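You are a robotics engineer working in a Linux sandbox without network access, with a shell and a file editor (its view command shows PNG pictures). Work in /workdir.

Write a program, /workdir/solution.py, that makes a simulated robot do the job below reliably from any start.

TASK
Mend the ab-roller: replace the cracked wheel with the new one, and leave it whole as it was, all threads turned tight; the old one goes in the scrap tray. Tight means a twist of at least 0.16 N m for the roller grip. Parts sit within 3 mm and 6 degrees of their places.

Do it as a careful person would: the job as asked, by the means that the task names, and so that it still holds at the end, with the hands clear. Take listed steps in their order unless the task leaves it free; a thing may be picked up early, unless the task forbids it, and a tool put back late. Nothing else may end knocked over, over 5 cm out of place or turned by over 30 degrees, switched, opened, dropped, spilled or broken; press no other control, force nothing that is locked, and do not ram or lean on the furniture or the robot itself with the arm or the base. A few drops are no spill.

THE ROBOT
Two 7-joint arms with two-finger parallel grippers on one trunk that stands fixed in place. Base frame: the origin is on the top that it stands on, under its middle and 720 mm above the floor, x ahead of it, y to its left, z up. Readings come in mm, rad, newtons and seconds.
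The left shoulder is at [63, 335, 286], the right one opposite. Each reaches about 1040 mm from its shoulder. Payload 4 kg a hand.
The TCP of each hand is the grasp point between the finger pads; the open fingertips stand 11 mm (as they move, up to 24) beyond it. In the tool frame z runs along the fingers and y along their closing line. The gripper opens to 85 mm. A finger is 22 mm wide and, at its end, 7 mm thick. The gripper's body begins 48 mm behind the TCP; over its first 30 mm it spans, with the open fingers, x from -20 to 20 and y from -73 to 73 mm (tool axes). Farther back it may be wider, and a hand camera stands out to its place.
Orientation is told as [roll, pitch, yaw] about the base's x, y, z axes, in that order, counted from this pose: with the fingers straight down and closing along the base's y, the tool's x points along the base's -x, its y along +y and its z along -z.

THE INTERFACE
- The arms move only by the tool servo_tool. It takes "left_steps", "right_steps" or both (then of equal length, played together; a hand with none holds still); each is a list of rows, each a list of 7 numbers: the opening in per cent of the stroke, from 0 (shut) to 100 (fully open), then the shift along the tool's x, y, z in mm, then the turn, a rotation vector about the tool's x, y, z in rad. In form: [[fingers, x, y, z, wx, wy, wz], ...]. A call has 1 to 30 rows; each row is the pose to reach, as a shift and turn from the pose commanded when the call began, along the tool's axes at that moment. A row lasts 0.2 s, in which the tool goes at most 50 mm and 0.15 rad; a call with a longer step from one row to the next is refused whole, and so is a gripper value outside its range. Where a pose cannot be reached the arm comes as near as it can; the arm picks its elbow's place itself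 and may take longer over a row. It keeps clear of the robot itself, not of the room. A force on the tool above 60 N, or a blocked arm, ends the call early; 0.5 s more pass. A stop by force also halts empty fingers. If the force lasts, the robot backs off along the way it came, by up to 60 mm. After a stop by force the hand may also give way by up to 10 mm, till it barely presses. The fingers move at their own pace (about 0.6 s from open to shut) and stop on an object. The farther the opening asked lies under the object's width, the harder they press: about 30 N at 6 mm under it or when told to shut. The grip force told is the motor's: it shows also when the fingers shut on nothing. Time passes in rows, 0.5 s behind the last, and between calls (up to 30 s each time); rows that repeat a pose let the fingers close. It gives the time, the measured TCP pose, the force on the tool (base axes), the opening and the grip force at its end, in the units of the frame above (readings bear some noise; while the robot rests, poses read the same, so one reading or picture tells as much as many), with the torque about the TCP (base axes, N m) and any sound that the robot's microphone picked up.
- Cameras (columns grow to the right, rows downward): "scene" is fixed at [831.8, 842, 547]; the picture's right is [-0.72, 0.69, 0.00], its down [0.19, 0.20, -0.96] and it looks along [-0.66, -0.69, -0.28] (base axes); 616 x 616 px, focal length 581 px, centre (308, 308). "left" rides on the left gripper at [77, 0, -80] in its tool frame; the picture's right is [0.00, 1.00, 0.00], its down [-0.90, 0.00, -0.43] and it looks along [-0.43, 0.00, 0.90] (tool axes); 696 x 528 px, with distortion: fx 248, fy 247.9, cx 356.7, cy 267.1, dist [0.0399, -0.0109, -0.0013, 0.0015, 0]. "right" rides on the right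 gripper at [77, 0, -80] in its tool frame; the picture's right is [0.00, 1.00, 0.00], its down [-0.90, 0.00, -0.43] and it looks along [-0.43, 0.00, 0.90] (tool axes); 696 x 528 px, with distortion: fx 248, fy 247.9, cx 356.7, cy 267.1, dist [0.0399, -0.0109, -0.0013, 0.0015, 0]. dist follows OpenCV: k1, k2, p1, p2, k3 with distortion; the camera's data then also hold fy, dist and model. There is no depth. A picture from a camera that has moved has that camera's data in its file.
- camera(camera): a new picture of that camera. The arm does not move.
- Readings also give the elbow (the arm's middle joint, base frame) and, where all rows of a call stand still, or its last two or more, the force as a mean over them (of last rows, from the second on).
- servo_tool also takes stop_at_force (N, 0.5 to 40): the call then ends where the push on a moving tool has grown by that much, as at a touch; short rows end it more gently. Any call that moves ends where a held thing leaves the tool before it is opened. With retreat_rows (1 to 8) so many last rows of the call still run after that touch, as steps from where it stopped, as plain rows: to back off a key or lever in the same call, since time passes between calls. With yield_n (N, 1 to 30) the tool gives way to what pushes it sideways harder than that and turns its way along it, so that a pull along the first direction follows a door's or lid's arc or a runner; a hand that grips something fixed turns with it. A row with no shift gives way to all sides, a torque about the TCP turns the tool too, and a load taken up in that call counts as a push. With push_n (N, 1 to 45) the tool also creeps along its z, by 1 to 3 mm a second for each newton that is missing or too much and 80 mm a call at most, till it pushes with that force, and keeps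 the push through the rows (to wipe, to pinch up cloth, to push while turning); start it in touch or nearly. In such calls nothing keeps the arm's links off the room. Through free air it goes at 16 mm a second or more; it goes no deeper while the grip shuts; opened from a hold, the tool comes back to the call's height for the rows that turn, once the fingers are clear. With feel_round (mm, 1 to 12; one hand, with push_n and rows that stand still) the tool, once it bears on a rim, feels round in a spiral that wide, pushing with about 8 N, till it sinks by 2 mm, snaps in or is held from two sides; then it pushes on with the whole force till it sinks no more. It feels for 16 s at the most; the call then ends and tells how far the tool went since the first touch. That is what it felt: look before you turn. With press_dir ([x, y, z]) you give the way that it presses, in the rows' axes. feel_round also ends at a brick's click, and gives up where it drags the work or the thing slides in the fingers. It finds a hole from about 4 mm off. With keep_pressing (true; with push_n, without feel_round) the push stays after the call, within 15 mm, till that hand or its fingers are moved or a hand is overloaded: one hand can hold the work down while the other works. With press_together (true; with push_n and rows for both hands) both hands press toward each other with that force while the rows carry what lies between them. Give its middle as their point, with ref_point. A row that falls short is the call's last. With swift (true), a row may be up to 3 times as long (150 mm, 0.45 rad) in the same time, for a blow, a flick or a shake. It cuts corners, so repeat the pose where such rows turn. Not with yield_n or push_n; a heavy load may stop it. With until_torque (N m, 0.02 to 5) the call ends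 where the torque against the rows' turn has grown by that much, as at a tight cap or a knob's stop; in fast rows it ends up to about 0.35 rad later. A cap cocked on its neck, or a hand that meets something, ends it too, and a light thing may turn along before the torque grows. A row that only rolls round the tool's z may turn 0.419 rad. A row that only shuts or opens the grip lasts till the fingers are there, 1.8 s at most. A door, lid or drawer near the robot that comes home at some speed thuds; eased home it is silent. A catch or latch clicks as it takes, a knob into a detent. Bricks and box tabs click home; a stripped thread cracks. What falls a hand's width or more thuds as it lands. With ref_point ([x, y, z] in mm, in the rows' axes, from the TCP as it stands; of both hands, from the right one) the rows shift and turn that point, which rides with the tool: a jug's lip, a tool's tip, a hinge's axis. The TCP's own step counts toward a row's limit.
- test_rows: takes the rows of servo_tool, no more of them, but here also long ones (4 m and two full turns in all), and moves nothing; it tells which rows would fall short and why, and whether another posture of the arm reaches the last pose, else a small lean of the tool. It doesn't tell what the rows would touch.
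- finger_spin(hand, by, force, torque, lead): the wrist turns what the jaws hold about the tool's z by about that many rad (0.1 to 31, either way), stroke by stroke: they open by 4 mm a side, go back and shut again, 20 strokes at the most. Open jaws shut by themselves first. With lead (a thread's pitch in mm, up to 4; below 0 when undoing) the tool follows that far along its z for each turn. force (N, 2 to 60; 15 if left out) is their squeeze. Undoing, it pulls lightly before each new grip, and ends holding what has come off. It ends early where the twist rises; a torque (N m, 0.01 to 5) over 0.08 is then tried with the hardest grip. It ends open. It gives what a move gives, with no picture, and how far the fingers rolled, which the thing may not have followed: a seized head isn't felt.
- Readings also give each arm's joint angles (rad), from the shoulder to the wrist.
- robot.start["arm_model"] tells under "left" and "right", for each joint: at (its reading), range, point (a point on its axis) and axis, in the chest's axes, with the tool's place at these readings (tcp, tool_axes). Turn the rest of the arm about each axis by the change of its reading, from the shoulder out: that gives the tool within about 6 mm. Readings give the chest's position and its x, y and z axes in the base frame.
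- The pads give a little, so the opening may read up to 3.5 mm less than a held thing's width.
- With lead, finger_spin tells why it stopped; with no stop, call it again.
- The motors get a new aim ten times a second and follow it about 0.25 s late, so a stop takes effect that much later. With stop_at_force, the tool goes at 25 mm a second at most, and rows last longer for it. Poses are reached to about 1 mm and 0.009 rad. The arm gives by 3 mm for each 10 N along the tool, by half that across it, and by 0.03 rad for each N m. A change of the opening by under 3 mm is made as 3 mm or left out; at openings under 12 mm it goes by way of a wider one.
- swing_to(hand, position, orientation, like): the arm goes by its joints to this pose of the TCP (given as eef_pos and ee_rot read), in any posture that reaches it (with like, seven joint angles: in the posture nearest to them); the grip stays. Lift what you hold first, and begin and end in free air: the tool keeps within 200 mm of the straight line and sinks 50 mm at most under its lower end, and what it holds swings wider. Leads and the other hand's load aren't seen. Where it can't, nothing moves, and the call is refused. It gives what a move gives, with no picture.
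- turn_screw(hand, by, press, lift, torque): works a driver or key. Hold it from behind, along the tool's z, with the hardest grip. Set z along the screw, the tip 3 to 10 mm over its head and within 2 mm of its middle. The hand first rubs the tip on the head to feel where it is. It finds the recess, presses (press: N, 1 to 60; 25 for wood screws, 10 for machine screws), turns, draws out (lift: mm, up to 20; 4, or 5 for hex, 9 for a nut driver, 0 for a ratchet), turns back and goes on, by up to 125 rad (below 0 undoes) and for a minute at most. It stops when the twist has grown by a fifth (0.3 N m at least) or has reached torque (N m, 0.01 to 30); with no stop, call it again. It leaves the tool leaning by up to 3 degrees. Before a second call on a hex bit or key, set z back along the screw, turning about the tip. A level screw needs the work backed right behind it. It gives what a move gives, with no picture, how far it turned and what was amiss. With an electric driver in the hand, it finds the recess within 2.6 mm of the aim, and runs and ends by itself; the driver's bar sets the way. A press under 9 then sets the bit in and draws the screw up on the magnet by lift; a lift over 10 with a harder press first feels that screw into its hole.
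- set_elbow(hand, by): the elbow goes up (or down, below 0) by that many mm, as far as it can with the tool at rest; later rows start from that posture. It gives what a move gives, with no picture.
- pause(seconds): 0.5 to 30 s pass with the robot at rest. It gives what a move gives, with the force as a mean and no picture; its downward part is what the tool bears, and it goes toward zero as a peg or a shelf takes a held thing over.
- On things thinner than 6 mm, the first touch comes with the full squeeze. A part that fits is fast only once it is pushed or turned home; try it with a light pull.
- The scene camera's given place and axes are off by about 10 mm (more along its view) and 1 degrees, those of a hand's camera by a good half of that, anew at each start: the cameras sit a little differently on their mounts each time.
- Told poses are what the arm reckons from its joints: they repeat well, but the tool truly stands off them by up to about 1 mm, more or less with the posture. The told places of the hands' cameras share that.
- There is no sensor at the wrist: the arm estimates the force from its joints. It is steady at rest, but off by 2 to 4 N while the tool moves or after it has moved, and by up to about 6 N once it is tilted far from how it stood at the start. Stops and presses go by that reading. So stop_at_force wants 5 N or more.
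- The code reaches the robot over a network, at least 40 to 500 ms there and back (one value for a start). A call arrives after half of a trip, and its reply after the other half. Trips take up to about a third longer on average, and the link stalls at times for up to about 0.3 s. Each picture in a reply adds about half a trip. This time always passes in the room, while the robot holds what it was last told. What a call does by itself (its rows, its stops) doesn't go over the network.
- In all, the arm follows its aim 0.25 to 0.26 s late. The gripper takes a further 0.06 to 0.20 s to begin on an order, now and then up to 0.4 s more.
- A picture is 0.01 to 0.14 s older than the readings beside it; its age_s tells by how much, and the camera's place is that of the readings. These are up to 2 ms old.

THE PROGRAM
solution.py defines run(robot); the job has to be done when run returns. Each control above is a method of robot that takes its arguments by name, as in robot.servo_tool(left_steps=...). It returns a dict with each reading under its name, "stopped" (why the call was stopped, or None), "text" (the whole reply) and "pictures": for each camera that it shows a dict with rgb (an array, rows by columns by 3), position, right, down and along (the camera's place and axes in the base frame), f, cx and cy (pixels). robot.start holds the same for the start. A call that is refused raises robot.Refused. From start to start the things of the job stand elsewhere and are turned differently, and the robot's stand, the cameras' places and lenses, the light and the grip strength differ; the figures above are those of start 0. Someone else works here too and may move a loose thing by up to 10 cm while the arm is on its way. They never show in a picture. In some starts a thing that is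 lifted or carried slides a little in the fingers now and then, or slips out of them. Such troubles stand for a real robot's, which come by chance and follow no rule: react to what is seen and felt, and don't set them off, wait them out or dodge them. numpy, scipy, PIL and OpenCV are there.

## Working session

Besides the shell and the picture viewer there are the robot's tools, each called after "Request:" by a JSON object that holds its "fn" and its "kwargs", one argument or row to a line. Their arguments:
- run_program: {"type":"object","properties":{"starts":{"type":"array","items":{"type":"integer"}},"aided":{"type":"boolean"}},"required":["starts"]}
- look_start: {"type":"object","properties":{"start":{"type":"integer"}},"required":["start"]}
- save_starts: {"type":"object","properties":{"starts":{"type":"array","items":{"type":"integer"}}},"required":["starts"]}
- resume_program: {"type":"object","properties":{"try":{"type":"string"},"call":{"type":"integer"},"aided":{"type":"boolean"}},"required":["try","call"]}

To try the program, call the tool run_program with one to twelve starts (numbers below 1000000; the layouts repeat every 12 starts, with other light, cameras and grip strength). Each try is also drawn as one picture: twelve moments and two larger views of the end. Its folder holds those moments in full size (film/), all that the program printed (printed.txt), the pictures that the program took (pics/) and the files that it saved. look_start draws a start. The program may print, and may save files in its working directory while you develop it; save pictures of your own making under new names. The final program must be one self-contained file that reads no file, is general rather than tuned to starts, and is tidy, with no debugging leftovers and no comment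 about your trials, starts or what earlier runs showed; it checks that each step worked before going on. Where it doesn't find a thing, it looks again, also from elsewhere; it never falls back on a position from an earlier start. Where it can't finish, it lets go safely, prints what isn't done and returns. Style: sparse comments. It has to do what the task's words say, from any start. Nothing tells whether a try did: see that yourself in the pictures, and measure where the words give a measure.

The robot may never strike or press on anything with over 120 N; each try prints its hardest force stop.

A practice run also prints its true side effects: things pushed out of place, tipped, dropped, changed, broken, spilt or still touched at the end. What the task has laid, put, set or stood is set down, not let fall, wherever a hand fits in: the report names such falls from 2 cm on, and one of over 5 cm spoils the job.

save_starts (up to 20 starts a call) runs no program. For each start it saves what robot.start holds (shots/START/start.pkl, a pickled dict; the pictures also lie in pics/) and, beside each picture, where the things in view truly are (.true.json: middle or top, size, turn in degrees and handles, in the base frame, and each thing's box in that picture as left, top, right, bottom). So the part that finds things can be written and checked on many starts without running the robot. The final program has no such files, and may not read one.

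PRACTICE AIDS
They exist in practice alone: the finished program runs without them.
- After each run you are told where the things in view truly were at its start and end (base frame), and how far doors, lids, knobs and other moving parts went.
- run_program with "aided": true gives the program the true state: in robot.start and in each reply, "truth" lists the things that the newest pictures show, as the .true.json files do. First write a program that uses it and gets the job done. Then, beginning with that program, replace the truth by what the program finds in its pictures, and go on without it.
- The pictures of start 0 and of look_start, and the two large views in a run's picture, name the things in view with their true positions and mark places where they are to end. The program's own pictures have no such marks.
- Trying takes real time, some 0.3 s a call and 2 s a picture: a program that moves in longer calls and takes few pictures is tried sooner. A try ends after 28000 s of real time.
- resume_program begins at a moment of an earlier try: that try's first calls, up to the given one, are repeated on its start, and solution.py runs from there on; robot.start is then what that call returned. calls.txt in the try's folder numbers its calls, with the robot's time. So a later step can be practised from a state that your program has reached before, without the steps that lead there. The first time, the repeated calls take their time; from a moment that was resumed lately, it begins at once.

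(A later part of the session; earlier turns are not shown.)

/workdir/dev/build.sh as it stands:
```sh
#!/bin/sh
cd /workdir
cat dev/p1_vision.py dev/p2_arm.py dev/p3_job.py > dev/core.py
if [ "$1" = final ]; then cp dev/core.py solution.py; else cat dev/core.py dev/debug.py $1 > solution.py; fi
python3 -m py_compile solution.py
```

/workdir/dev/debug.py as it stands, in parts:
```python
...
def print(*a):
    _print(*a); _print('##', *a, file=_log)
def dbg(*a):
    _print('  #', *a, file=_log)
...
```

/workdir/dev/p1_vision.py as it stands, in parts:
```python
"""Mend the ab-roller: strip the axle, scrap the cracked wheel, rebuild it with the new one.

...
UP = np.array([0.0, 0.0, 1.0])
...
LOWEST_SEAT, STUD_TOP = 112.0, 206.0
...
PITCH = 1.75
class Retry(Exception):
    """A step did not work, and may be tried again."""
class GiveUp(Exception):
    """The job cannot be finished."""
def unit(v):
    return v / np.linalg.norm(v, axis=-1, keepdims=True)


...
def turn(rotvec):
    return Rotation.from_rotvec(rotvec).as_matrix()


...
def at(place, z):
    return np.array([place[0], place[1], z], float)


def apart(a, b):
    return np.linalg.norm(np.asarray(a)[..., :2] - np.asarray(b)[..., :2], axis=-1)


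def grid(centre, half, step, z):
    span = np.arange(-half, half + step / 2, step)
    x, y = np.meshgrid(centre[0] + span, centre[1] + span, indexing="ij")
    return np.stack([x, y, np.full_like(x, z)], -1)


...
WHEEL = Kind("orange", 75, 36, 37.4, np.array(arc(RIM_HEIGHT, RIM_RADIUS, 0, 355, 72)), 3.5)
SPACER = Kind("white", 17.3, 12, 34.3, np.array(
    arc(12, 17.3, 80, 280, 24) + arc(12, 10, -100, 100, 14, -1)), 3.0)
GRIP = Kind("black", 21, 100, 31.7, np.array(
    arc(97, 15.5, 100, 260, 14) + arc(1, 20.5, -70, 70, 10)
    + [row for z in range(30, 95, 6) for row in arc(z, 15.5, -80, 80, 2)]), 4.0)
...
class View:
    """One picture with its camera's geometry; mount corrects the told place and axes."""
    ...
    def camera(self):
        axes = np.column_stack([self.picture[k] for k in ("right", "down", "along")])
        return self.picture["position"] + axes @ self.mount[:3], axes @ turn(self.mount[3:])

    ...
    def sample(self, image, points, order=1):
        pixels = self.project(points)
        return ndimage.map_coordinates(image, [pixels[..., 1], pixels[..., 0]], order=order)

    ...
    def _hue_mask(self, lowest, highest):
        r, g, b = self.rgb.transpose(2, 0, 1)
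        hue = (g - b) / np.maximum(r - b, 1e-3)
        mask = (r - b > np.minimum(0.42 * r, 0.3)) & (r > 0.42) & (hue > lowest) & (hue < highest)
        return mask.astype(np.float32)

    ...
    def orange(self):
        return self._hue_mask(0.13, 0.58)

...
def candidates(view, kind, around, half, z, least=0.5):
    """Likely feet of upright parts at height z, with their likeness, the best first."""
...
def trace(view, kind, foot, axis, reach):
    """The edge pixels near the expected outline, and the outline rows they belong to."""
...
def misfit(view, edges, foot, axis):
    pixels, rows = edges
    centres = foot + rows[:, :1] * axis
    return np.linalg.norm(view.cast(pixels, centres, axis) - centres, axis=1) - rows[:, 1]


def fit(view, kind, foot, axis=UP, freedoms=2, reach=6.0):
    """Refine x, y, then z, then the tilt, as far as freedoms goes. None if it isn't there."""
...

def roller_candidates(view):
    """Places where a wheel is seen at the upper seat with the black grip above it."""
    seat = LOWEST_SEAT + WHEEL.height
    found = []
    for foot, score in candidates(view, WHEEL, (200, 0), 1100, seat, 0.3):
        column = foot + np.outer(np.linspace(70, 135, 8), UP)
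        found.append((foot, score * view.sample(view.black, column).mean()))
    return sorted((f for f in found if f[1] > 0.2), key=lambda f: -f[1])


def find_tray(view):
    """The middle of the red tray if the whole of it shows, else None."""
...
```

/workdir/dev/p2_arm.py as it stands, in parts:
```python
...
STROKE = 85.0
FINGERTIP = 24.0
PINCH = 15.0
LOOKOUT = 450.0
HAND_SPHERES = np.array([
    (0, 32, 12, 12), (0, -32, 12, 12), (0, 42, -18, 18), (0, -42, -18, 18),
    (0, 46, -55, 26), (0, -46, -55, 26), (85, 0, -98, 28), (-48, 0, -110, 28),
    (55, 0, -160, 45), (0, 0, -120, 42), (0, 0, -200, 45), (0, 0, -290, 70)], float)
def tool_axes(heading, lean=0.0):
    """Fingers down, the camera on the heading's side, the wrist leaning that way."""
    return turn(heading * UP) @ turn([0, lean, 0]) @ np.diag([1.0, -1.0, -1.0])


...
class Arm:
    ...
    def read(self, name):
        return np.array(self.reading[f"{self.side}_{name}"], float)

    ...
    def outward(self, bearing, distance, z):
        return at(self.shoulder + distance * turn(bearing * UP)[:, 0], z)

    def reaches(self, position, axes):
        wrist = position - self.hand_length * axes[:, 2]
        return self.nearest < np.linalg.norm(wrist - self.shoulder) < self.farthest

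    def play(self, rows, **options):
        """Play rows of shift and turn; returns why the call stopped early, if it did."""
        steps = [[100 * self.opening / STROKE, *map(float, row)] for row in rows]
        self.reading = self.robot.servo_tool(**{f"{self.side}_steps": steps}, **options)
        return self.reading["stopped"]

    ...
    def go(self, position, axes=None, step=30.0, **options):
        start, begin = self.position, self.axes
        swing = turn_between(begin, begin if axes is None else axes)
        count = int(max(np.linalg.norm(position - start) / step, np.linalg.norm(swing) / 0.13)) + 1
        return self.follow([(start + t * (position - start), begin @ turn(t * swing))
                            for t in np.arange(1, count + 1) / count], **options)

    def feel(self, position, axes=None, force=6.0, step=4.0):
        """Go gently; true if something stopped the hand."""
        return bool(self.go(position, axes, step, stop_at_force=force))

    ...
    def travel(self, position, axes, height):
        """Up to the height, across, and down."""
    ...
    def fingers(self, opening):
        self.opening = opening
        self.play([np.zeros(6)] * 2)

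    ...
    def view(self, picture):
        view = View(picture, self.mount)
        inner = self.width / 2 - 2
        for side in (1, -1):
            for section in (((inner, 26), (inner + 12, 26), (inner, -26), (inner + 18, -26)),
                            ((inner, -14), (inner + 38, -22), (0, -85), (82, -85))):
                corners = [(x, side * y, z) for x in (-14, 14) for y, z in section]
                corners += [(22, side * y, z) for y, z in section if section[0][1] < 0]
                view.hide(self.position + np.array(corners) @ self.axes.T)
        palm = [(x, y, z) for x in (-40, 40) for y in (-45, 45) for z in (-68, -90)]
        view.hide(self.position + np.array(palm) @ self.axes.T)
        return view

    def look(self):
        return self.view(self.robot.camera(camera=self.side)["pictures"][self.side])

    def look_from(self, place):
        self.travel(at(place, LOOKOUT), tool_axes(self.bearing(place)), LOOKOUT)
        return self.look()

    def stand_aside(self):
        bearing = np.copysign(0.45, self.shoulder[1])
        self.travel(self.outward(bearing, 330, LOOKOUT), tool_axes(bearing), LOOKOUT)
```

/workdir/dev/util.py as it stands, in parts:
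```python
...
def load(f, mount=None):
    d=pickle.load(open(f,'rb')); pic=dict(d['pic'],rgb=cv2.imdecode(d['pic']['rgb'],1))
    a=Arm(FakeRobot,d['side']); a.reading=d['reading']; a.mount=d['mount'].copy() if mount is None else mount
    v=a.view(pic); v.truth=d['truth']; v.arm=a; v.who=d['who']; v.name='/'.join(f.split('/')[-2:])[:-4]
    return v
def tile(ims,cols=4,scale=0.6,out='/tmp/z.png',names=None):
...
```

View /tmp/z.png

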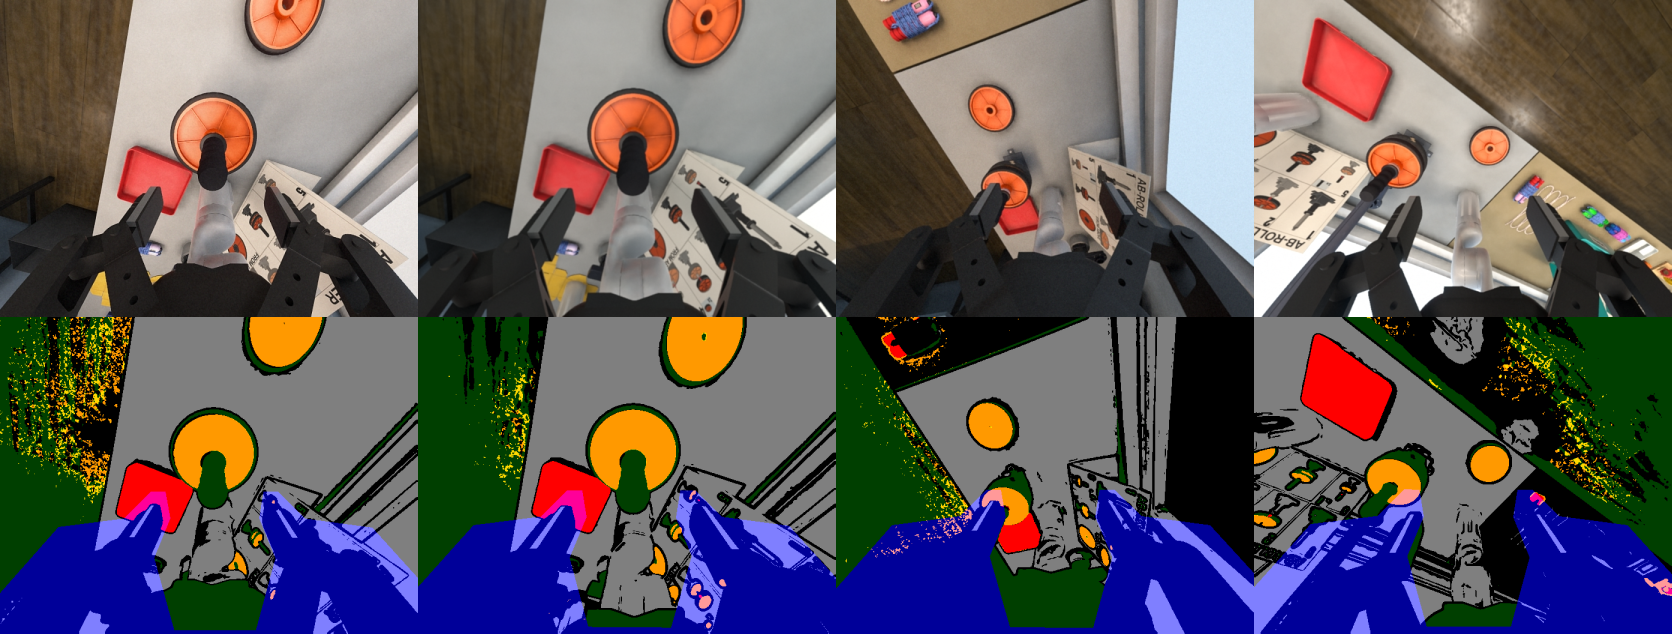

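```bash
cd /workdir; python3 - <<'EOF'
s=open('dev/p1_vision.py').read()
s=s.replace("return self._hue_mask(0.13, 0.58)","return self._hue_mask(0.13, 0.55)")
s=s.replace('''

def roller_candidates''','''

def calibrate(views, foot):
    """The camera mount's error and the wheel's foot, from several views of one level wheel."""
    sightings = []
    for view in views:
        near = candidates(view, WHEEL, foot, 40, foot[2], 0.2)
        pose = fit(view, WHEEL, near[0][0], freedoms=3, reach=10) if near else None
        if pose:
            edges = trace(view, WHEEL, *pose, 3.0)
            doubt = 0.1 + 0.0015 * np.linalg.norm(view.camera()[0] - foot)
            sightings.append((view, edges, np.sqrt(2 / len(edges[0])) / doubt))
    if len(sightings) < 4:
        raise Retry("the roller's wheel is not seen well enough")

    def errors(values):
        for view in views:
            view.mount = values[:6] * [1, 1, 1, 0.002, 0.002, 0.002]
        return np.concatenate([values[:6] / 5] + [
            weight * misfit(view, edges, at(values[6:], foot[2]), UP) for view, edges, weight in sightings])

    values = least_squares(errors, [0] * 6 + [*foot[:2]], loss="soft_l1", f_scale=0.7).x
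    errors(values)
    return views[0].mount, at(values[6:], foot[2])


def roller_candidates''')
open('dev/p1_vision.py','w').write(s)
s=open('dev/p2_arm.py').read()
s=s.replace("for x in (-40, 40) for y in (-45, 45) for z in (-68, -90)]","for x in (-35, 35) for y in (-45, 45) for z in (-52, -90)]")
open('dev/p2_arm.py','w').write(s)
EOF
dev/build.sh; python3 -c "
import sys,time; sys.path.insert(0,'dev')
from util import *
for s in (11,15,25,26,27,6,5,22):
    V=[load(f) for f in sorted(glob.glob(f'runs/013_start{s}/v*.pkl'))]
    t0=time.time(); f=roller_candidates(V[2])[0][0]
    m,f=calibrate(V,f)
    t=[x['centre'] for x in V[2].truth if x['name']=='roller grip'][0]
    n=[x['centre'] for v in V for x in v.truth if x['name']=='wheel' and x['centre'][2]<50][0]
    print(s,m[:3],m[3:]*1000,f,t,round(time.time()-t0,1))
    print('   ',*[(lambda p: p and p[0]-f)(fit(v,WHEEL,f,freedoms=3)) for v in V])
    print('    new',*[(lambda p: p and p[0]-at(n,0))(fit(v,WHEEL,at(n,0),freedoms=3)) for v in V], 'tray',*[find_tray(v) for v in V[:3]])
"
```

```text
11 [-0.8  -7.75 -6.81] [ 5.82 -3.8  -3.71] [ 201.02 -569.52  148.  ] [201.0, -570.0, 246.0] 1.2
    [ 0.75  0.07 -0.74] [ 0.3  -0.23  0.74] [ 0.34 -0.1   0.43] [-0.02  0.11 -0.4 ] [-0.24  0.   -0.4 ] [ 0.07  0.26 -0.53]
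    new [ 0.32  0.54 -0.56] [1.15 0.1  1.61] [0.19 0.08 0.31] [ 0.13 -0.4  -0.27] [ 0.71  0.59 -0.32] [-0.05 -0.06 -2.4 ] tray None [ 290.72 -320.1     4.  ] [ 291.44 -319.65    4.  ]
15 [ 0.97  1.99 -8.87] [ 7.59 -2.87  1.4 ] [ 150.89 -520.98  148.  ] [150.0, -520.0, 246.0] 0.7
    [ 1.72  1.68 -2.32] [-2.68 -0.34 -2.93] [-0.26 -0.09 -0.94] [-0.06  0.29 -0.29] [ 0.09  0.12 -0.28] [-0.09 -0.01 -0.41]
    new [ 2.16 -1.35 -3.46] [-0.44 -3.8  -1.7 ] [ 0.48 -2.85 -1.6 ] [ 0.78 -2.71 -0.82] [ 1.31 -3.13 -1.16] [ 0.84 -2.83 -2.81] tray None [ 240.5 -271.2    4. ] [ 240.37 -270.38    4.  ]
25 [  0.79   3.51 -12.99] [-1.29 -2.77 -1.4 ] [ 150.59 -519.26  148.  ] [150.0, -520.0, 246.0] 1.2
    [ 1.23  2.45 -4.03] [-1.52  0.09 -1.38] [ 0.32 -0.02 -0.04] [-0.09  0.15 -0.07] [ 0.11  0.02 -0.31] [ 0.   -0.09 -0.24]
    new [0.49 0.15 0.1 ] [ 0.03  0.23 -3.05] [ 1.61  0.18 -0.92] [ 1.09  0.08 -0.8 ] [ 0.86  0.29 -2.61] [ 0.83 -0.83  0.33] tray None [ 238.37 -267.68    4.  ] [ 240.69 -268.34    4.  ]
26 [-1.12  2.71 -3.14] [-5.07 17.42  2.88] [ 150.07 -520.62  148.  ] [150.0, -520.0, 246.0] 1.2
    [ 1.76  1.73 -2.56] [-1.71  0.09 -2.32] [ 0.06 -0.12 -0.53] [-0.01  0.16 -0.26] [-0.16 -0.01 -0.28] [-0.22  0.08  0.16]
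    new [-0.14 -1.27 -0.95] [-1.37 -2.47 -2.13] [-0.55 -2.14 -0.83] [-0.99 -2.32 -0.88] [-0.46 -1.61 -1.06] [-1.35 -2.14 -1.36] tray [ 239.48 -265.49    4.  ] [ 239.61 -270.06    4.  ] [ 240.04 -270.27    4.  ]
27 [ 0.01  4.78 -1.71] [ 1.76  4.6  -2.11] [ 149.45 -520.41  148.  ] [150.0, -520.0, 246.0] 0.7
    [ 1.28  1.73 -2.42] [-0.74 -0.02 -0.45] [ 0.26 -0.28 -0.57] [ 0.05  0.17 -0.17] [-0.03 -0.05 -0.28] [-0.09  0.05 -0.34]
    new [ 0.   -1.45 -2.17] [-1.43 -1.92 -2.28] [-0.21 -2.41 -2.07] [-0.78 -2.6  -2.27] [-0.8  -2.92 -2.61] [-0.71 -2.71 -1.29] tray None [ 239.52 -268.96    4.  ] [ 240.03 -269.33    4.  ]
6 [5.15 7.47 5.79] [2.32 5.63 8.08] [ 150.93 -519.68  148.  ] [150.0, -520.0, 246.0] 0.8
    [ 0.82  0.84 -0.12] [-0.61 -0.38 -0.09] [ 0.5   0.1  -0.16] [ 0.1  -0.01 -0.23] [-0.08 -0.02  0.01] [-0.1   0.14 -0.43]
    new [1.42 0.25 1.52] [1.24 0.92 0.08] [ 2.04  0.87 -0.12] [ 1.93  0.49 -0.63] [ 0.72  0.62 -0.76] [ 1.16 -0.05  0.32] tray [ 242.88 -266.35    4.  ] [ 238.04 -267.82    4.  ] [ 240.25 -267.75    4.  ]
5 [ 3.97 -4.02  8.73] [ 2.95 -6.25  4.63] [ 150.33 -519.5   148.  ] [151.0, -520.0, 246.0] 1.2
    [-0.01 -0.11  0.54] None [ 0.2  -0.26  0.7 ] [-0.09  0.14 -0.29] [-0.    0.06 -0.2 ] [ 0.06 -0.07  0.11]
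    new [-0.4  -0.24  2.37] [2.3  0.46 3.19] [ 0.58 -0.44  0.94] [ 0.42 -0.54  0.12] [ 0.99 -0.01  1.07] [ 0.43 -0.2  -0.22] tray None [ 238.76 -270.79    4.  ] [ 239.3  -269.39    4.  ]
22 [-0.18  2.57  8.  ] [-4.61 -2.8   0.39] [ 149.35 -519.29  148.  ] [150.0, -520.0, 246.0] 0.7
    None [-0.11 -0.22  0.42] [ 0.24 -0.35  0.38] [-0.04 -0.07 -0.07] [-0.11  0.09 -0.28] [0.08 0.12 0.06]
    new [-1.25 -0.92  2.18] [-1.07  0.01  0.14] [-0.69  0.07  0.3 ] [-1.25 -0.65 -0.97] [-1.16  0.84 -0.61] [-1.4  -0.35 -0.89] tray None [ 240.02 -269.36    4.  ] [ 240.41 -267.45    4.  ]
```

```bash
cd /workdir; python3 - <<'EOF'
s=open('dev/p2_arm.py').read()
s=s.replace('''        return self.nearest < np.linalg.norm(wrist - self.shoulder) < self.farthest
''','''        if apart(np.linspace(self.shoulder, wrist, 20), MAST).min() < 105:
            return False
        return self.nearest < np.linalg.norm(wrist - self.shoulder) < self.farthest
''')
s=s.replace("LOOKOUT = 450.0\n","LOOKOUT = 450.0\nMAST = np.array([-35.0, 0.0, 0.0])\n")
open('dev/p2_arm.py','w').write(s)
EOF
cat > dev/p3_job.py <<'EOF'


# ---------------------------------------------------------------- the job

LEANS = (0.0, 0.1, -0.1, 0.2, -0.2, 0.28, -0.28, 0.36, 0.44)
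ROLLS = np.radians([0, 30, -30, 60, -60, 90, -90, 120, -120])
CARRY = STUD_TOP + 25
TIGHT = 0.25


@dataclass(eq=False)
class Part:
    name: str
    kind: Kind
    foot: np.ndarray
    home: np.ndarray
    pinch: float
    axis: np.ndarray = field(default_factory=UP.copy)

    @property
    def mounted(self):
        return np.linalg.norm(self.foot - self.home) < 6


class Bench:
    """How far each point of the bench is from its edges and from what lies on it."""
    STEP = 5.0

    def __init__(self, views, axle):
        self.cells = grid(axle, 700, self.STEP, 0)
        bare = np.zeros(self.cells.shape[:2], bool)
        taken = bare.copy()
        for view in views:
            seen = (view.sample(view.clear, self.cells) > 0.99) & (apart(self.cells, view.camera()[0]) < 700)
            for radius, top in ((95, 195), (40, 305)):
                seen &= ~self.behind(view, axle, radius, top)
            plain = view.sample(view.bare, self.cells) > 0.5
            bare |= seen & plain
            taken |= seen & ~plain
        patches, _ = ndimage.label(ndimage.binary_opening(bare & ~taken, iterations=3))
        near = np.unique(patches[(apart(self.cells, axle) < 330) & (patches > 0)])
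        self.room = ndimage.distance_transform_edt(np.isin(patches, near)) * self.STEP

    def behind(self, view, axle, radius, top):
        origin = view.camera()[0]
        shares = np.linspace(0, top / origin[2], 16)[:, None, None, None]
        return apart(self.cells + shares * (origin - self.cells), axle).min(0) < radius

    def room_at(self, points):
        index = (points[:, :2] - self.cells[0, 0, :2]) / self.STEP
        return ndimage.map_coordinates(self.room, index.T, order=1)


class Job:
    def __init__(self, robot):
        self.robot = robot
        self.arms = [Arm(robot, "left"), Arm(robot, "right")]
        self.arm = None
        self.axle = self.tray = self.bench = None
        self.parts = []
        self.held = self.held_foot = self.held_axis = None
        self.lean = 0.0

    # ------------------------------------------------------------ finding things

    def roller_guesses(self):
        pictures = self.robot.start["pictures"]
        views = [View(pictures["scene"])] + [arm.view(pictures[arm.side]) for arm in self.arms]
        found = [c for view in views for c in roller_candidates(view)]
        yield from (foot for foot, _ in sorted(found, key=lambda c: -c[1])[:3])
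        for arm, other in (self.arms, self.arms[::-1]):
            other.stand_aside()
            for bearing in (-1.1, 0.0, 1.1):
                view = arm.look_from(arm.outward(bearing, 320, 0))
                yield from (foot for foot, score in roller_candidates(view) if score > 0.5)

    def find_roller(self):
        for guess in self.roller_guesses():
            self.arm, other = sorted(self.arms, key=lambda arm: abs(apart(guess, arm.shoulder) - 400))
            if not self.arm.reaches(at(guess, LOOKOUT), tool_axes(0)):
                continue
            other.stand_aside()
            view = self.arm.look_from(guess)
            for foot, score in roller_candidates(view):
                pose = fit(view, WHEEL, foot, freedoms=3, reach=10)
                if score > 0.4 and pose and abs(pose[0][2] - foot[2]) < 28:
                    self.axle = foot
                    return view
        raise GiveUp("the ab-roller was not found")

    def lookouts(self):
        bearings = self.arm.bearing(self.axle) + np.array([-1.2, -0.6, 0.6, 1.2])
        places = [self.arm.outward(b, 310, LOOKOUT) for b in bearings if abs(b) < 1.8]
        return [p for p in places if self.arm.reaches(p, tool_axes(0))] + [self.axle]

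    def get_ready(self):
        self.find_roller()
        for arm in sorted(self.arms, key=lambda arm: abs(apart(self.axle, arm.shoulder) - 400)):
            if not arm.reaches(at(self.axle, LOOKOUT), tool_axes(0)):
                continue
            if arm is not self.arm:
                self.arm.stand_aside()
            self.arm = arm
            views = [arm.look_from(place) for place in self.lookouts()]
            close = []
            for roll in (np.pi / 2, 0, -np.pi / 2):
                arm.travel(at(self.axle, 330), self.upright(roll), 330)
                close.append(arm.look())
            arm.mount, self.axle = calibrate(views + close, self.axle)
            self.bench = Bench(views, self.axle)
            self.list_parts(close + views)
            if self.lean_for(self.new, self.new.home) is not None and self.lean_for(self.cracked, self.tray) is not None:
                return
        raise GiveUp("neither arm reaches the roller, the new wheel and the tray")

    def list_parts(self, views):
        trays = [tray for tray in map(find_tray, views) if tray is not None]
        wheels = [(score, pose[0]) for view in views
                  for foot, score in candidates(view, WHEEL, self.axle, 600, 0, 0.7)
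                  if (pose := fit(view, WHEEL, foot))]
        if not trays or not wheels:
            raise Retry("the scrap tray or the new wheel was not found")
        self.tray = np.median(trays, axis=0)
        seats = [at(self.axle, LOWEST_SEAT + z) for z in np.cumsum([0, WHEEL.height, WHEEL.height, SPACER.height])]
        self.new = Part("new wheel", WHEEL, max(wheels, key=lambda w: w[0])[1], seats[0], 33)
        self.cracked = Part("cracked wheel", WHEEL, seats[0], seats[0], 33)
        self.sound = Part("sound wheel", WHEEL, seats[1], seats[1], 28)
        self.spacer = Part("spacer", SPACER, seats[2], seats[2], 11)
        self.grip = Part("grip", GRIP, seats[3], seats[3], 66)
        self.parts = [self.new, self.cracked, self.sound, self.spacer, self.grip]

    def sight(self, view, part, half=130):
        """Update the part's place from the view; false if it doesn't show near the last one."""
        others = [p.foot for p in self.parts if p is not part and p.kind is part.kind]
        found = candidates(view, part.kind, part.foot, half, part.foot[2])
        for foot, score in sorted(found, key=lambda c: apart(c[0], part.foot) / 500 - c[1]):
            if all(np.linalg.norm(foot - other) > 30 for other in others):
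                pose = fit(view, part.kind, foot)
                dbg('sight', part.name, foot, score, pose)
                if pose:
                    part.foot, part.axis = pose
                    return True
        return False

    def search(self, part):
        part.foot = at(part.foot, 0)
        for place in sorted(self.lookouts(), key=lambda p: apart(p, part.foot)):
            if self.sight(self.arm.look_from(place), part, 450):
                return
        raise GiveUp(f"the {part.name} was not found")

    # ------------------------------------------------------------ planning

    def upright(self, roll=0.0):
        return tool_axes(self.arm.bearing(self.axle) + roll)

    def obstacles(self, but):
        """Upright cylinders as rows of x, y, bottom, top and radius."""
        rows = [(*MAST[:2], 0, 130, 100), (*MAST[:2], 0, 900, 40),
                (*self.axle[:2], 0, 65, 50), (*self.axle[:2], 0, STUD_TOP, 22)]
        rows += [(*arm.shoulder[:2], 0, 350, 60) for arm in self.arms]
        rows += [(*p.foot, p.foot[2] + p.kind.height, p.kind.radius) for p in self.parts if p is not but]
        return np.array(rows)

    def safe_height(self):
        tops = [p.foot[2] + p.kind.height for p in self.parts if p is not self.held]
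        below = FINGERTIP if self.held is None else max(FINGERTIP, self.held_foot[2])
        return max(tops + [STUD_TOP]) + below + 25

    def hand_for(self, part, foot, lean):
        """The cost and the axes of the roomiest way to hold the part there, or None."""
        solids = self.obstacles(part)
        solids = solids[apart(solids, foot) > 10]
        options = []
        for roll in ROLLS:
            axes = tool_axes(self.arm.bearing(foot) + roll, lean)
            position = foot + part.pinch * UP - PINCH * axes[:, 2]
            if not self.arm.reaches(position, axes) or not self.arm.reaches(at(position, 290), axes):
                continue
            centres, radii = position + HAND_SPHERES[:, :3] @ axes.T, HAND_SPHERES[:, 3]
            across = apart(centres[:, None], solids) - solids[:, 4]
            above = np.maximum(solids[:, 2] - centres[:, 2:], centres[:, 2:] - solids[:, 3])
            gap = (np.hypot(across.clip(0), above.clip(0)).min(1) - radii).min()
            cost = 4 * max(0, 25 - gap) + 4 * abs(roll) + 60 * abs(lean)
            if part.kind is not WHEEL and foot[2] < 50:
                cost += 0.3 * (radii - self.bench.room_at(centres)).max().clip(0)
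            options.append((cost, axes))
        return min(options, key=lambda o: o[0], default=None)

    def lean_for(self, part, goal):
        """The hand's lean that suits both where the part is and where it goes."""
        options = []
        for lean in LEANS:
            ends = [self.hand_for(part, foot, lean) for foot in (part.foot, goal)]
            if all(ends):
                options.append((ends[0][0] + ends[1][0], lean))
        return min(options)[1] if options else None

    def best_spot(self, part):
        cells, solids = self.bench.cells, self.obstacles(part)
        room = np.minimum(self.bench.room, apart(cells, self.axle) - WHEEL.radius)
        tall = 30 * (solids[:, 3] > 60)
        room = np.minimum(room, (apart(cells[..., None, :], solids) - solids[:, 4] - tall).min(-1))
        room -= max(part.kind.radius, 45)
        distance = apart(cells, self.arm.shoulder)
        awkward = np.maximum(310 - distance, distance - 560).clip(0)
        score = np.minimum(room, 50) - 0.03 * apart(cells, self.axle) - 0.4 * awkward
        score[room < 8] = -np.inf
        for index in np.argsort(-score, axis=None)[:4000:8]:
            spot = cells.reshape(-1, 3)[index]
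            if score.flat[index] > -np.inf and self.hand_for(part, spot, self.lean if self.held else 0):
                dbg('spot', part.name, spot, room.flat[index])
                return spot
        raise GiveUp(f"there is no room on the bench for the {part.name}")

    def free_spot(self, part):
        for _ in range(3):
            spot = self.best_spot(part)
            view = self.arm.look_from(spot)
            cells = grid(spot, 90, 5, 0)
            cells = cells[apart(cells, spot) < max(part.kind.radius, 45) + 5]
            if view.sample(view.bare, cells).mean() > 0.97:
                return spot
            views = [self.arm.look_from(place) for place in self.lookouts()] + [view]
            self.bench = Bench(views, self.axle)
            for loose in self.parts:
                if not loose.mounted:
                    any(self.sight(v, loose) for v in views)
        raise Retry(f"no free place for the {part.name} was seen")

    # ------------------------------------------------------------ handling

    def approach(self, part, goal):
        """Hover over the part and confirm its place; returns the pose for the grasp."""
        arm = self.arm
        arm.opening = part.kind.held_width + 20
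        for _ in range(5):
            self.lean = self.lean_for(part, goal)
            if self.lean is None:
                raise GiveUp(f"the {part.name} is out of reach")
            axes = self.hand_for(part, part.foot, self.lean)[1]
            offset = (part.pinch + 8 * abs(self.lean)) * UP - PINCH * axes[:, 2]
            arm.travel(part.foot + offset + 55 * UP, axes, self.safe_height())
            before = part.foot
            if part.mounted:
                return part.foot + offset, axes
            if not self.sight(arm.look(), part):
                self.search(part)
            elif apart(before, part.foot) < 6:
                return part.foot + offset, axes
        raise Retry(f"the {part.name} does not stay put")

    def clasp(self, part):
        arm = self.arm
        arm.fingers(0)
        if abs(arm.width - part.kind.held_width) > 2.2:
            raise Retry(f"the fingers did not get the {part.name}")
        self.held = part
        self.held_foot = (part.foot - arm.position) @ arm.axes * [1, 0, 1]
        self.held_axis = unit(part.axis @ arm.axes * [1, 0, 1])

    def check_hold(self):
        part = self.held
        if abs(self.arm.width - part.kind.held_width) > 4:
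            raise Retry(f"the {part.name} slipped from the fingers")
        part.foot = self.arm.position + self.arm.axes @ self.held_foot

    def take(self, part, goal):
        arm = self.arm
        position, axes = self.approach(part, goal)
        arm.go(position + 32 * UP, axes)
        if arm.feel(position, axes, step=5) and arm.position[2] - position[2] > 3:
            raise Retry(f"the fingers met something on the way to the {part.name}")
        if part.mounted:
            self.refine_home(part)
        self.clasp(part)
        if part.mounted and arm.feel(position + (STUD_TOP + 6 - part.foot[2]) * UP, axes, force=14, step=5):
            raise Retry(f"the {part.name} did not come off the axle")
        self.lift()

    def refine_home(self, part):
        wheel = self.sound if part is self.spacer else part
        pose = fit(self.arm.look(), WHEEL, wheel.home, freedoms=3)
        dbg('home', part.name, pose, self.axle)
        if not pose or np.linalg.norm(pose[0] - wheel.home) > 4:
            raise Retry(f"the {wheel.name} is not on the axle")
        part.foot = part.home = pose[0] + (part.home[2] - wheel.home[2]) * UP
        self.new.home = self.cracked.home

    def lift(self):
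        self.arm.go(at(self.arm.position, self.safe_height()))
        self.check_hold()

    def inspect_hold(self):
        """Measure how a wheel sits in the fingers."""
        arm, part = self.arm, self.held
        self.check_hold()
        view = arm.look()
        if part.kind is WHEEL:
            pose = fit(view, WHEEL, part.foot, arm.axes @ self.held_axis, freedoms=5, reach=12)
            if not pose:
                raise Retry(f"the {part.name} does not show in the fingers")
            dbg('hold', self.held_foot, self.held_axis * 57.3, '->', (pose[0] - arm.position) @ arm.axes, pose[1] @ arm.axes * 57.3)
            self.held_foot, self.held_axis = (pose[0] - arm.position) @ arm.axes, pose[1] @ arm.axes
        return view

    def holding_at(self, foot, axes=None):
        """The tool's pose that stands the held part level at that place."""
        if axes is None:
            choice = self.hand_for(self.held, foot, self.lean)
            if choice is None:
                raise Retry(f"the hand cannot bring the {self.held.name} there")
            axes = choice[1]
        axes = turn(np.cross(axes @ self.held_axis, UP)) @ axes
        return foot - axes @ self.held_foot, axes

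    def carry(self, foot, clearance, axes=None):
        """Bring the held part over that place; returns the pose that stands it there."""
        position, level = self.holding_at(foot, axes)
        self.arm.travel(position + clearance * UP, level, self.safe_height())
        self.inspect_hold()
        return self.holding_at(foot, axes)

    def lower(self, position, axes, force=6.0):
        """Lower the held part until it bears; returns how far above the pose that was."""
        touched = self.arm.feel(position - 6 * UP, axes, force)
        self.check_hold()
        if not touched:
            raise Retry(f"the {self.held.name} found nothing to rest on")
        return self.arm.position[2] - position[2]

    def release(self):
        arm, part = self.arm, self.held
        self.check_hold()
        arm.fingers(part.kind.held_width + 20)
        self.held = None
        arm.go(arm.position + 55 * UP)

    def set_down(self, spot):
        part = self.held
        if self.lower(*self.carry(spot, 45)) > 12:
            raise Retry(f"something is in the way of the {part.name}")
        self.release()
        part.foot = at(part.foot, spot[2])
        view = self.arm.look()
        if not self.sight(view, part, 30):
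            raise Retry(f"the {part.name} is not where it was set down")

    def let_go(self):
        """Get the hand empty and clear, setting down what it still holds."""
        arm, part = self.arm, self.held
        dbg('let go', arm.width, arm.reading['text'][-300:])
        arm.look()
        if part is not None and arm.width > 15:
            arm.feel(at(arm.position, self.safe_height()), force=14, step=5)
            self.set_down(self.best_spot(part))
        else:
            self.held = None
            arm.fingers(min(STROKE, max(arm.width + 15, 55)))
            arm.go(at(arm.position, max(arm.position[2], self.safe_height())))
            arm.look()
            if part is not None:
                self.search(part)

    # ------------------------------------------------------------ the thread

    def comes_free(self):
        """Pull lightly on the grip; if the thread holds, ease off again."""
        arm = self.arm
        height = arm.position[2]
        arm.play([[0, 0, -3.5, 0, 0, 0]] * 3)
        if arm.position[2] - height > 1.8:
            return True
        arm.play([[0, 0, 3.5, 0, 0, 0]])
        return False

    def regrip(self, roll, height):
        arm = self.arm
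        arm.fingers(GRIP.held_width + 12)
        self.held = None
        arm.roll(-2 * roll)
        arm.go(at(self.grip.home, height), self.upright(roll))

    def unscrew(self):
        arm, grip = self.arm, self.grip
        arm.opening = GRIP.held_width + 20
        position = grip.home + (grip.pinch + PINCH) * UP
        arm.travel(position + 50 * UP, self.upright(-1.55), self.safe_height())
        if arm.feel(position, self.upright(-1.55), step=5):
            raise Retry("the fingers met something on the way to the grip")
        for stroke in range(1, 17):
            self.clasp(grip)
            arm.roll(-3.1, -0.7 * PITCH)
            grip.foot = grip.home + min(stroke / 2, 4) * PITCH * UP
            if self.comes_free():
                return
            self.regrip(-1.55, grip.foot[2] + grip.pinch + PINCH)
        raise GiveUp("the grip does not come off its thread")

    def twist(self):
        """Turn on in small steps; the twist that the grip then holds against them."""
        twists = []
        for _ in range(12):
            self.arm.play([[0, 0, 0, 0, 0, 0.03]] + [[0, 0, 0, 0, 0, 0.06]] * 3)
            twists.append(self.arm.read("moment")[2])
            if len(twists) >= 4 and not 0.08 < np.mean(twists[-4:]) < 0.36:
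                break
        return np.mean(twists[-4:])

    def screw_on(self, grip):
        arm = self.arm
        self.take(grip, grip.home)
        start = grip.home + 4 * PITCH * UP
        position, axes = self.carry(start, 20, self.upright(1.55))
        arm.go(position + 8 * UP, axes)
        if self.lower(position, axes) > 1.6:
            arm.play([np.zeros(6)] * 3, push_n=8, feel_round=5)
        height = arm.position[2]
        arm.play([[0, 0, 1.5, 0, 0, 0]])
        for stroke in range(1, 15):
            if arm.roll(3.1, PITCH / 2, step=0.2, until_torque=0.3):
                twist = self.twist()
                dbg('twist', twist, stroke)
                if twist >= TIGHT:
                    self.release()
                    grip.foot = grip.home
                    return
            if stroke == 1 and self.comes_free():
                raise Retry("the grip's thread did not take")
            self.regrip(1.55, height - min(stroke / 2, 4) * PITCH)
            self.clasp(grip)
        raise GiveUp("the grip does not get tight")

    # ------------------------------------------------------------ the steps

    def put_aside(self, part):
        if not part.mounted:
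            return
        spot = self.free_spot(part)
        if part is self.grip:
            self.unscrew()
            self.lift()
        else:
            self.take(part, spot)
        self.set_down(spot)

    def scrap(self, part):
        tray = find_tray(self.arm.look_from(self.tray))
        self.tray = tray if tray is not None else self.tray
        self.take(part, self.tray)
        self.set_down(self.tray)

    def mount(self, part):
        arm = self.arm
        self.take(part, part.home)
        rise = STUD_TOP - part.home[2]
        position, axes = self.carry(part.home, rise + 20)
        arm.go(position + (rise + 5) * UP, axes)
        for _ in range(3):
            if self.lower(position, axes, 7) < 3.5:
                self.release()
                part.foot = part.home
                arm.look()
                return
            arm.play([np.zeros(6)] * 3, push_n=8, feel_round=5)
            position = at(arm.position, position[2])
        raise Retry(f"the {part.name} does not go down the axle")

    def attempt(self, step, *parts):
        for _ in range(4):
            try:
                return step(*parts)
            except Retry as trouble:
                print("Trying again:", trouble)
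                self.let_go()
        raise GiveUp("too many tries")

    def mend(self):
        self.attempt(self.get_ready)
        dbg('ready', self.arm.side, self.axle, self.arm.mount, self.tray, self.new.foot)
        for part in (self.grip, self.spacer, self.sound):
            self.attempt(self.put_aside, part)
        self.attempt(self.scrap, self.cracked)
        for part in (self.new, self.sound, self.spacer):
            self.attempt(self.mount, part)
        self.attempt(self.screw_on, self.grip)
        self.arm.look_from(self.axle)


def run(robot):
    job = Job(robot)
    try:
        job.mend()
        print("Done.")
    except (GiveUp, Retry) as trouble:
        print("Not done:", trouble)
EOF
dev/build.sh; python3 -c "
import sys,time; sys.path.insert(0,'dev')
from util import *
core.dbg=print
ims=[]
for s in (11,25,6,26):
    V=[load(f) for f in sorted(glob.glob(f'runs/013_start{s}/v*.pkl'))]
    j=Job(FakeRobot); j.arm=j.arms[1]
    m,j.axle=calibrate(V,roller_candidates(V[2])[0][0]); t0=time.time()
    j.bench=Bench(V[:3],j.axle); j.list_parts(V); print(time.time()-t0,j.tray,j.new.foot,j.lean_for(j.new,j.new.home),j.lean_for(j.cracked,j.tray))
    im=np.dstack([np.clip(j.bench.room*1.5+60*(j.bench.room>0),0,255).astype(np.uint8)]*3)
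    for p in (j.grip,j.spacer,j.sound):
        p.foot=j.best_spot(p); i=(p.foot-j.bench.cells[0,0])/5; cv2.circle(im,(int(i[1]),int(i[0])),int(p.kind.radius/5),(255,0,0),1)
    ims.append(im)
tile(ims,4,1.3)
"
```

```text
1.2712082862854004 [ 290.91 -319.84    4.  ] [ 195.19 -798.33    0.  ] 0.0 0.1
spot grip [  41.02 -689.52    0.  ] 50.0
spot spacer [ -93.98 -624.52    0.  ] 50.131487952202235
spot sound wheel [ -58.98 -834.52    0.  ] 50.13914953808538
1.187997817993164 [ 240.17 -267.97    4.  ] [ 147.88 -744.99    0.  ] 0.0 0.2
spot grip [  -9.41 -639.26    0.  ] 50.0
spot spacer [ -44.41 -784.26    0.  ] 53.16433890176299
spot sound wheel [-149.41 -709.26    0.  ] 30.0
1.2038609981536865 [ 240.17 -267.79    4.  ] [ 274.22 -583.08    0.  ] 0.28 0.2
spot grip [ 150.93 -719.68    0.  ] 50.0
spot spacer [  -9.07 -639.68    0.  ] 50.0
spot sound wheel [ -14.07 -784.68    0.  ] 51.34147850968199
1.2001221179962158 [ 239.96 -270.06    4.  ] [  75.55 -734.62    0.  ] 0.0 0.2
spot grip [ 270.07 -680.62    0.  ] 49.99999999999997
spot spacer [ -69.93 -620.62    0.  ] 50.524865872714
spot sound wheel [-134.93 -795.62    0.  ] 43.848643240047124
```

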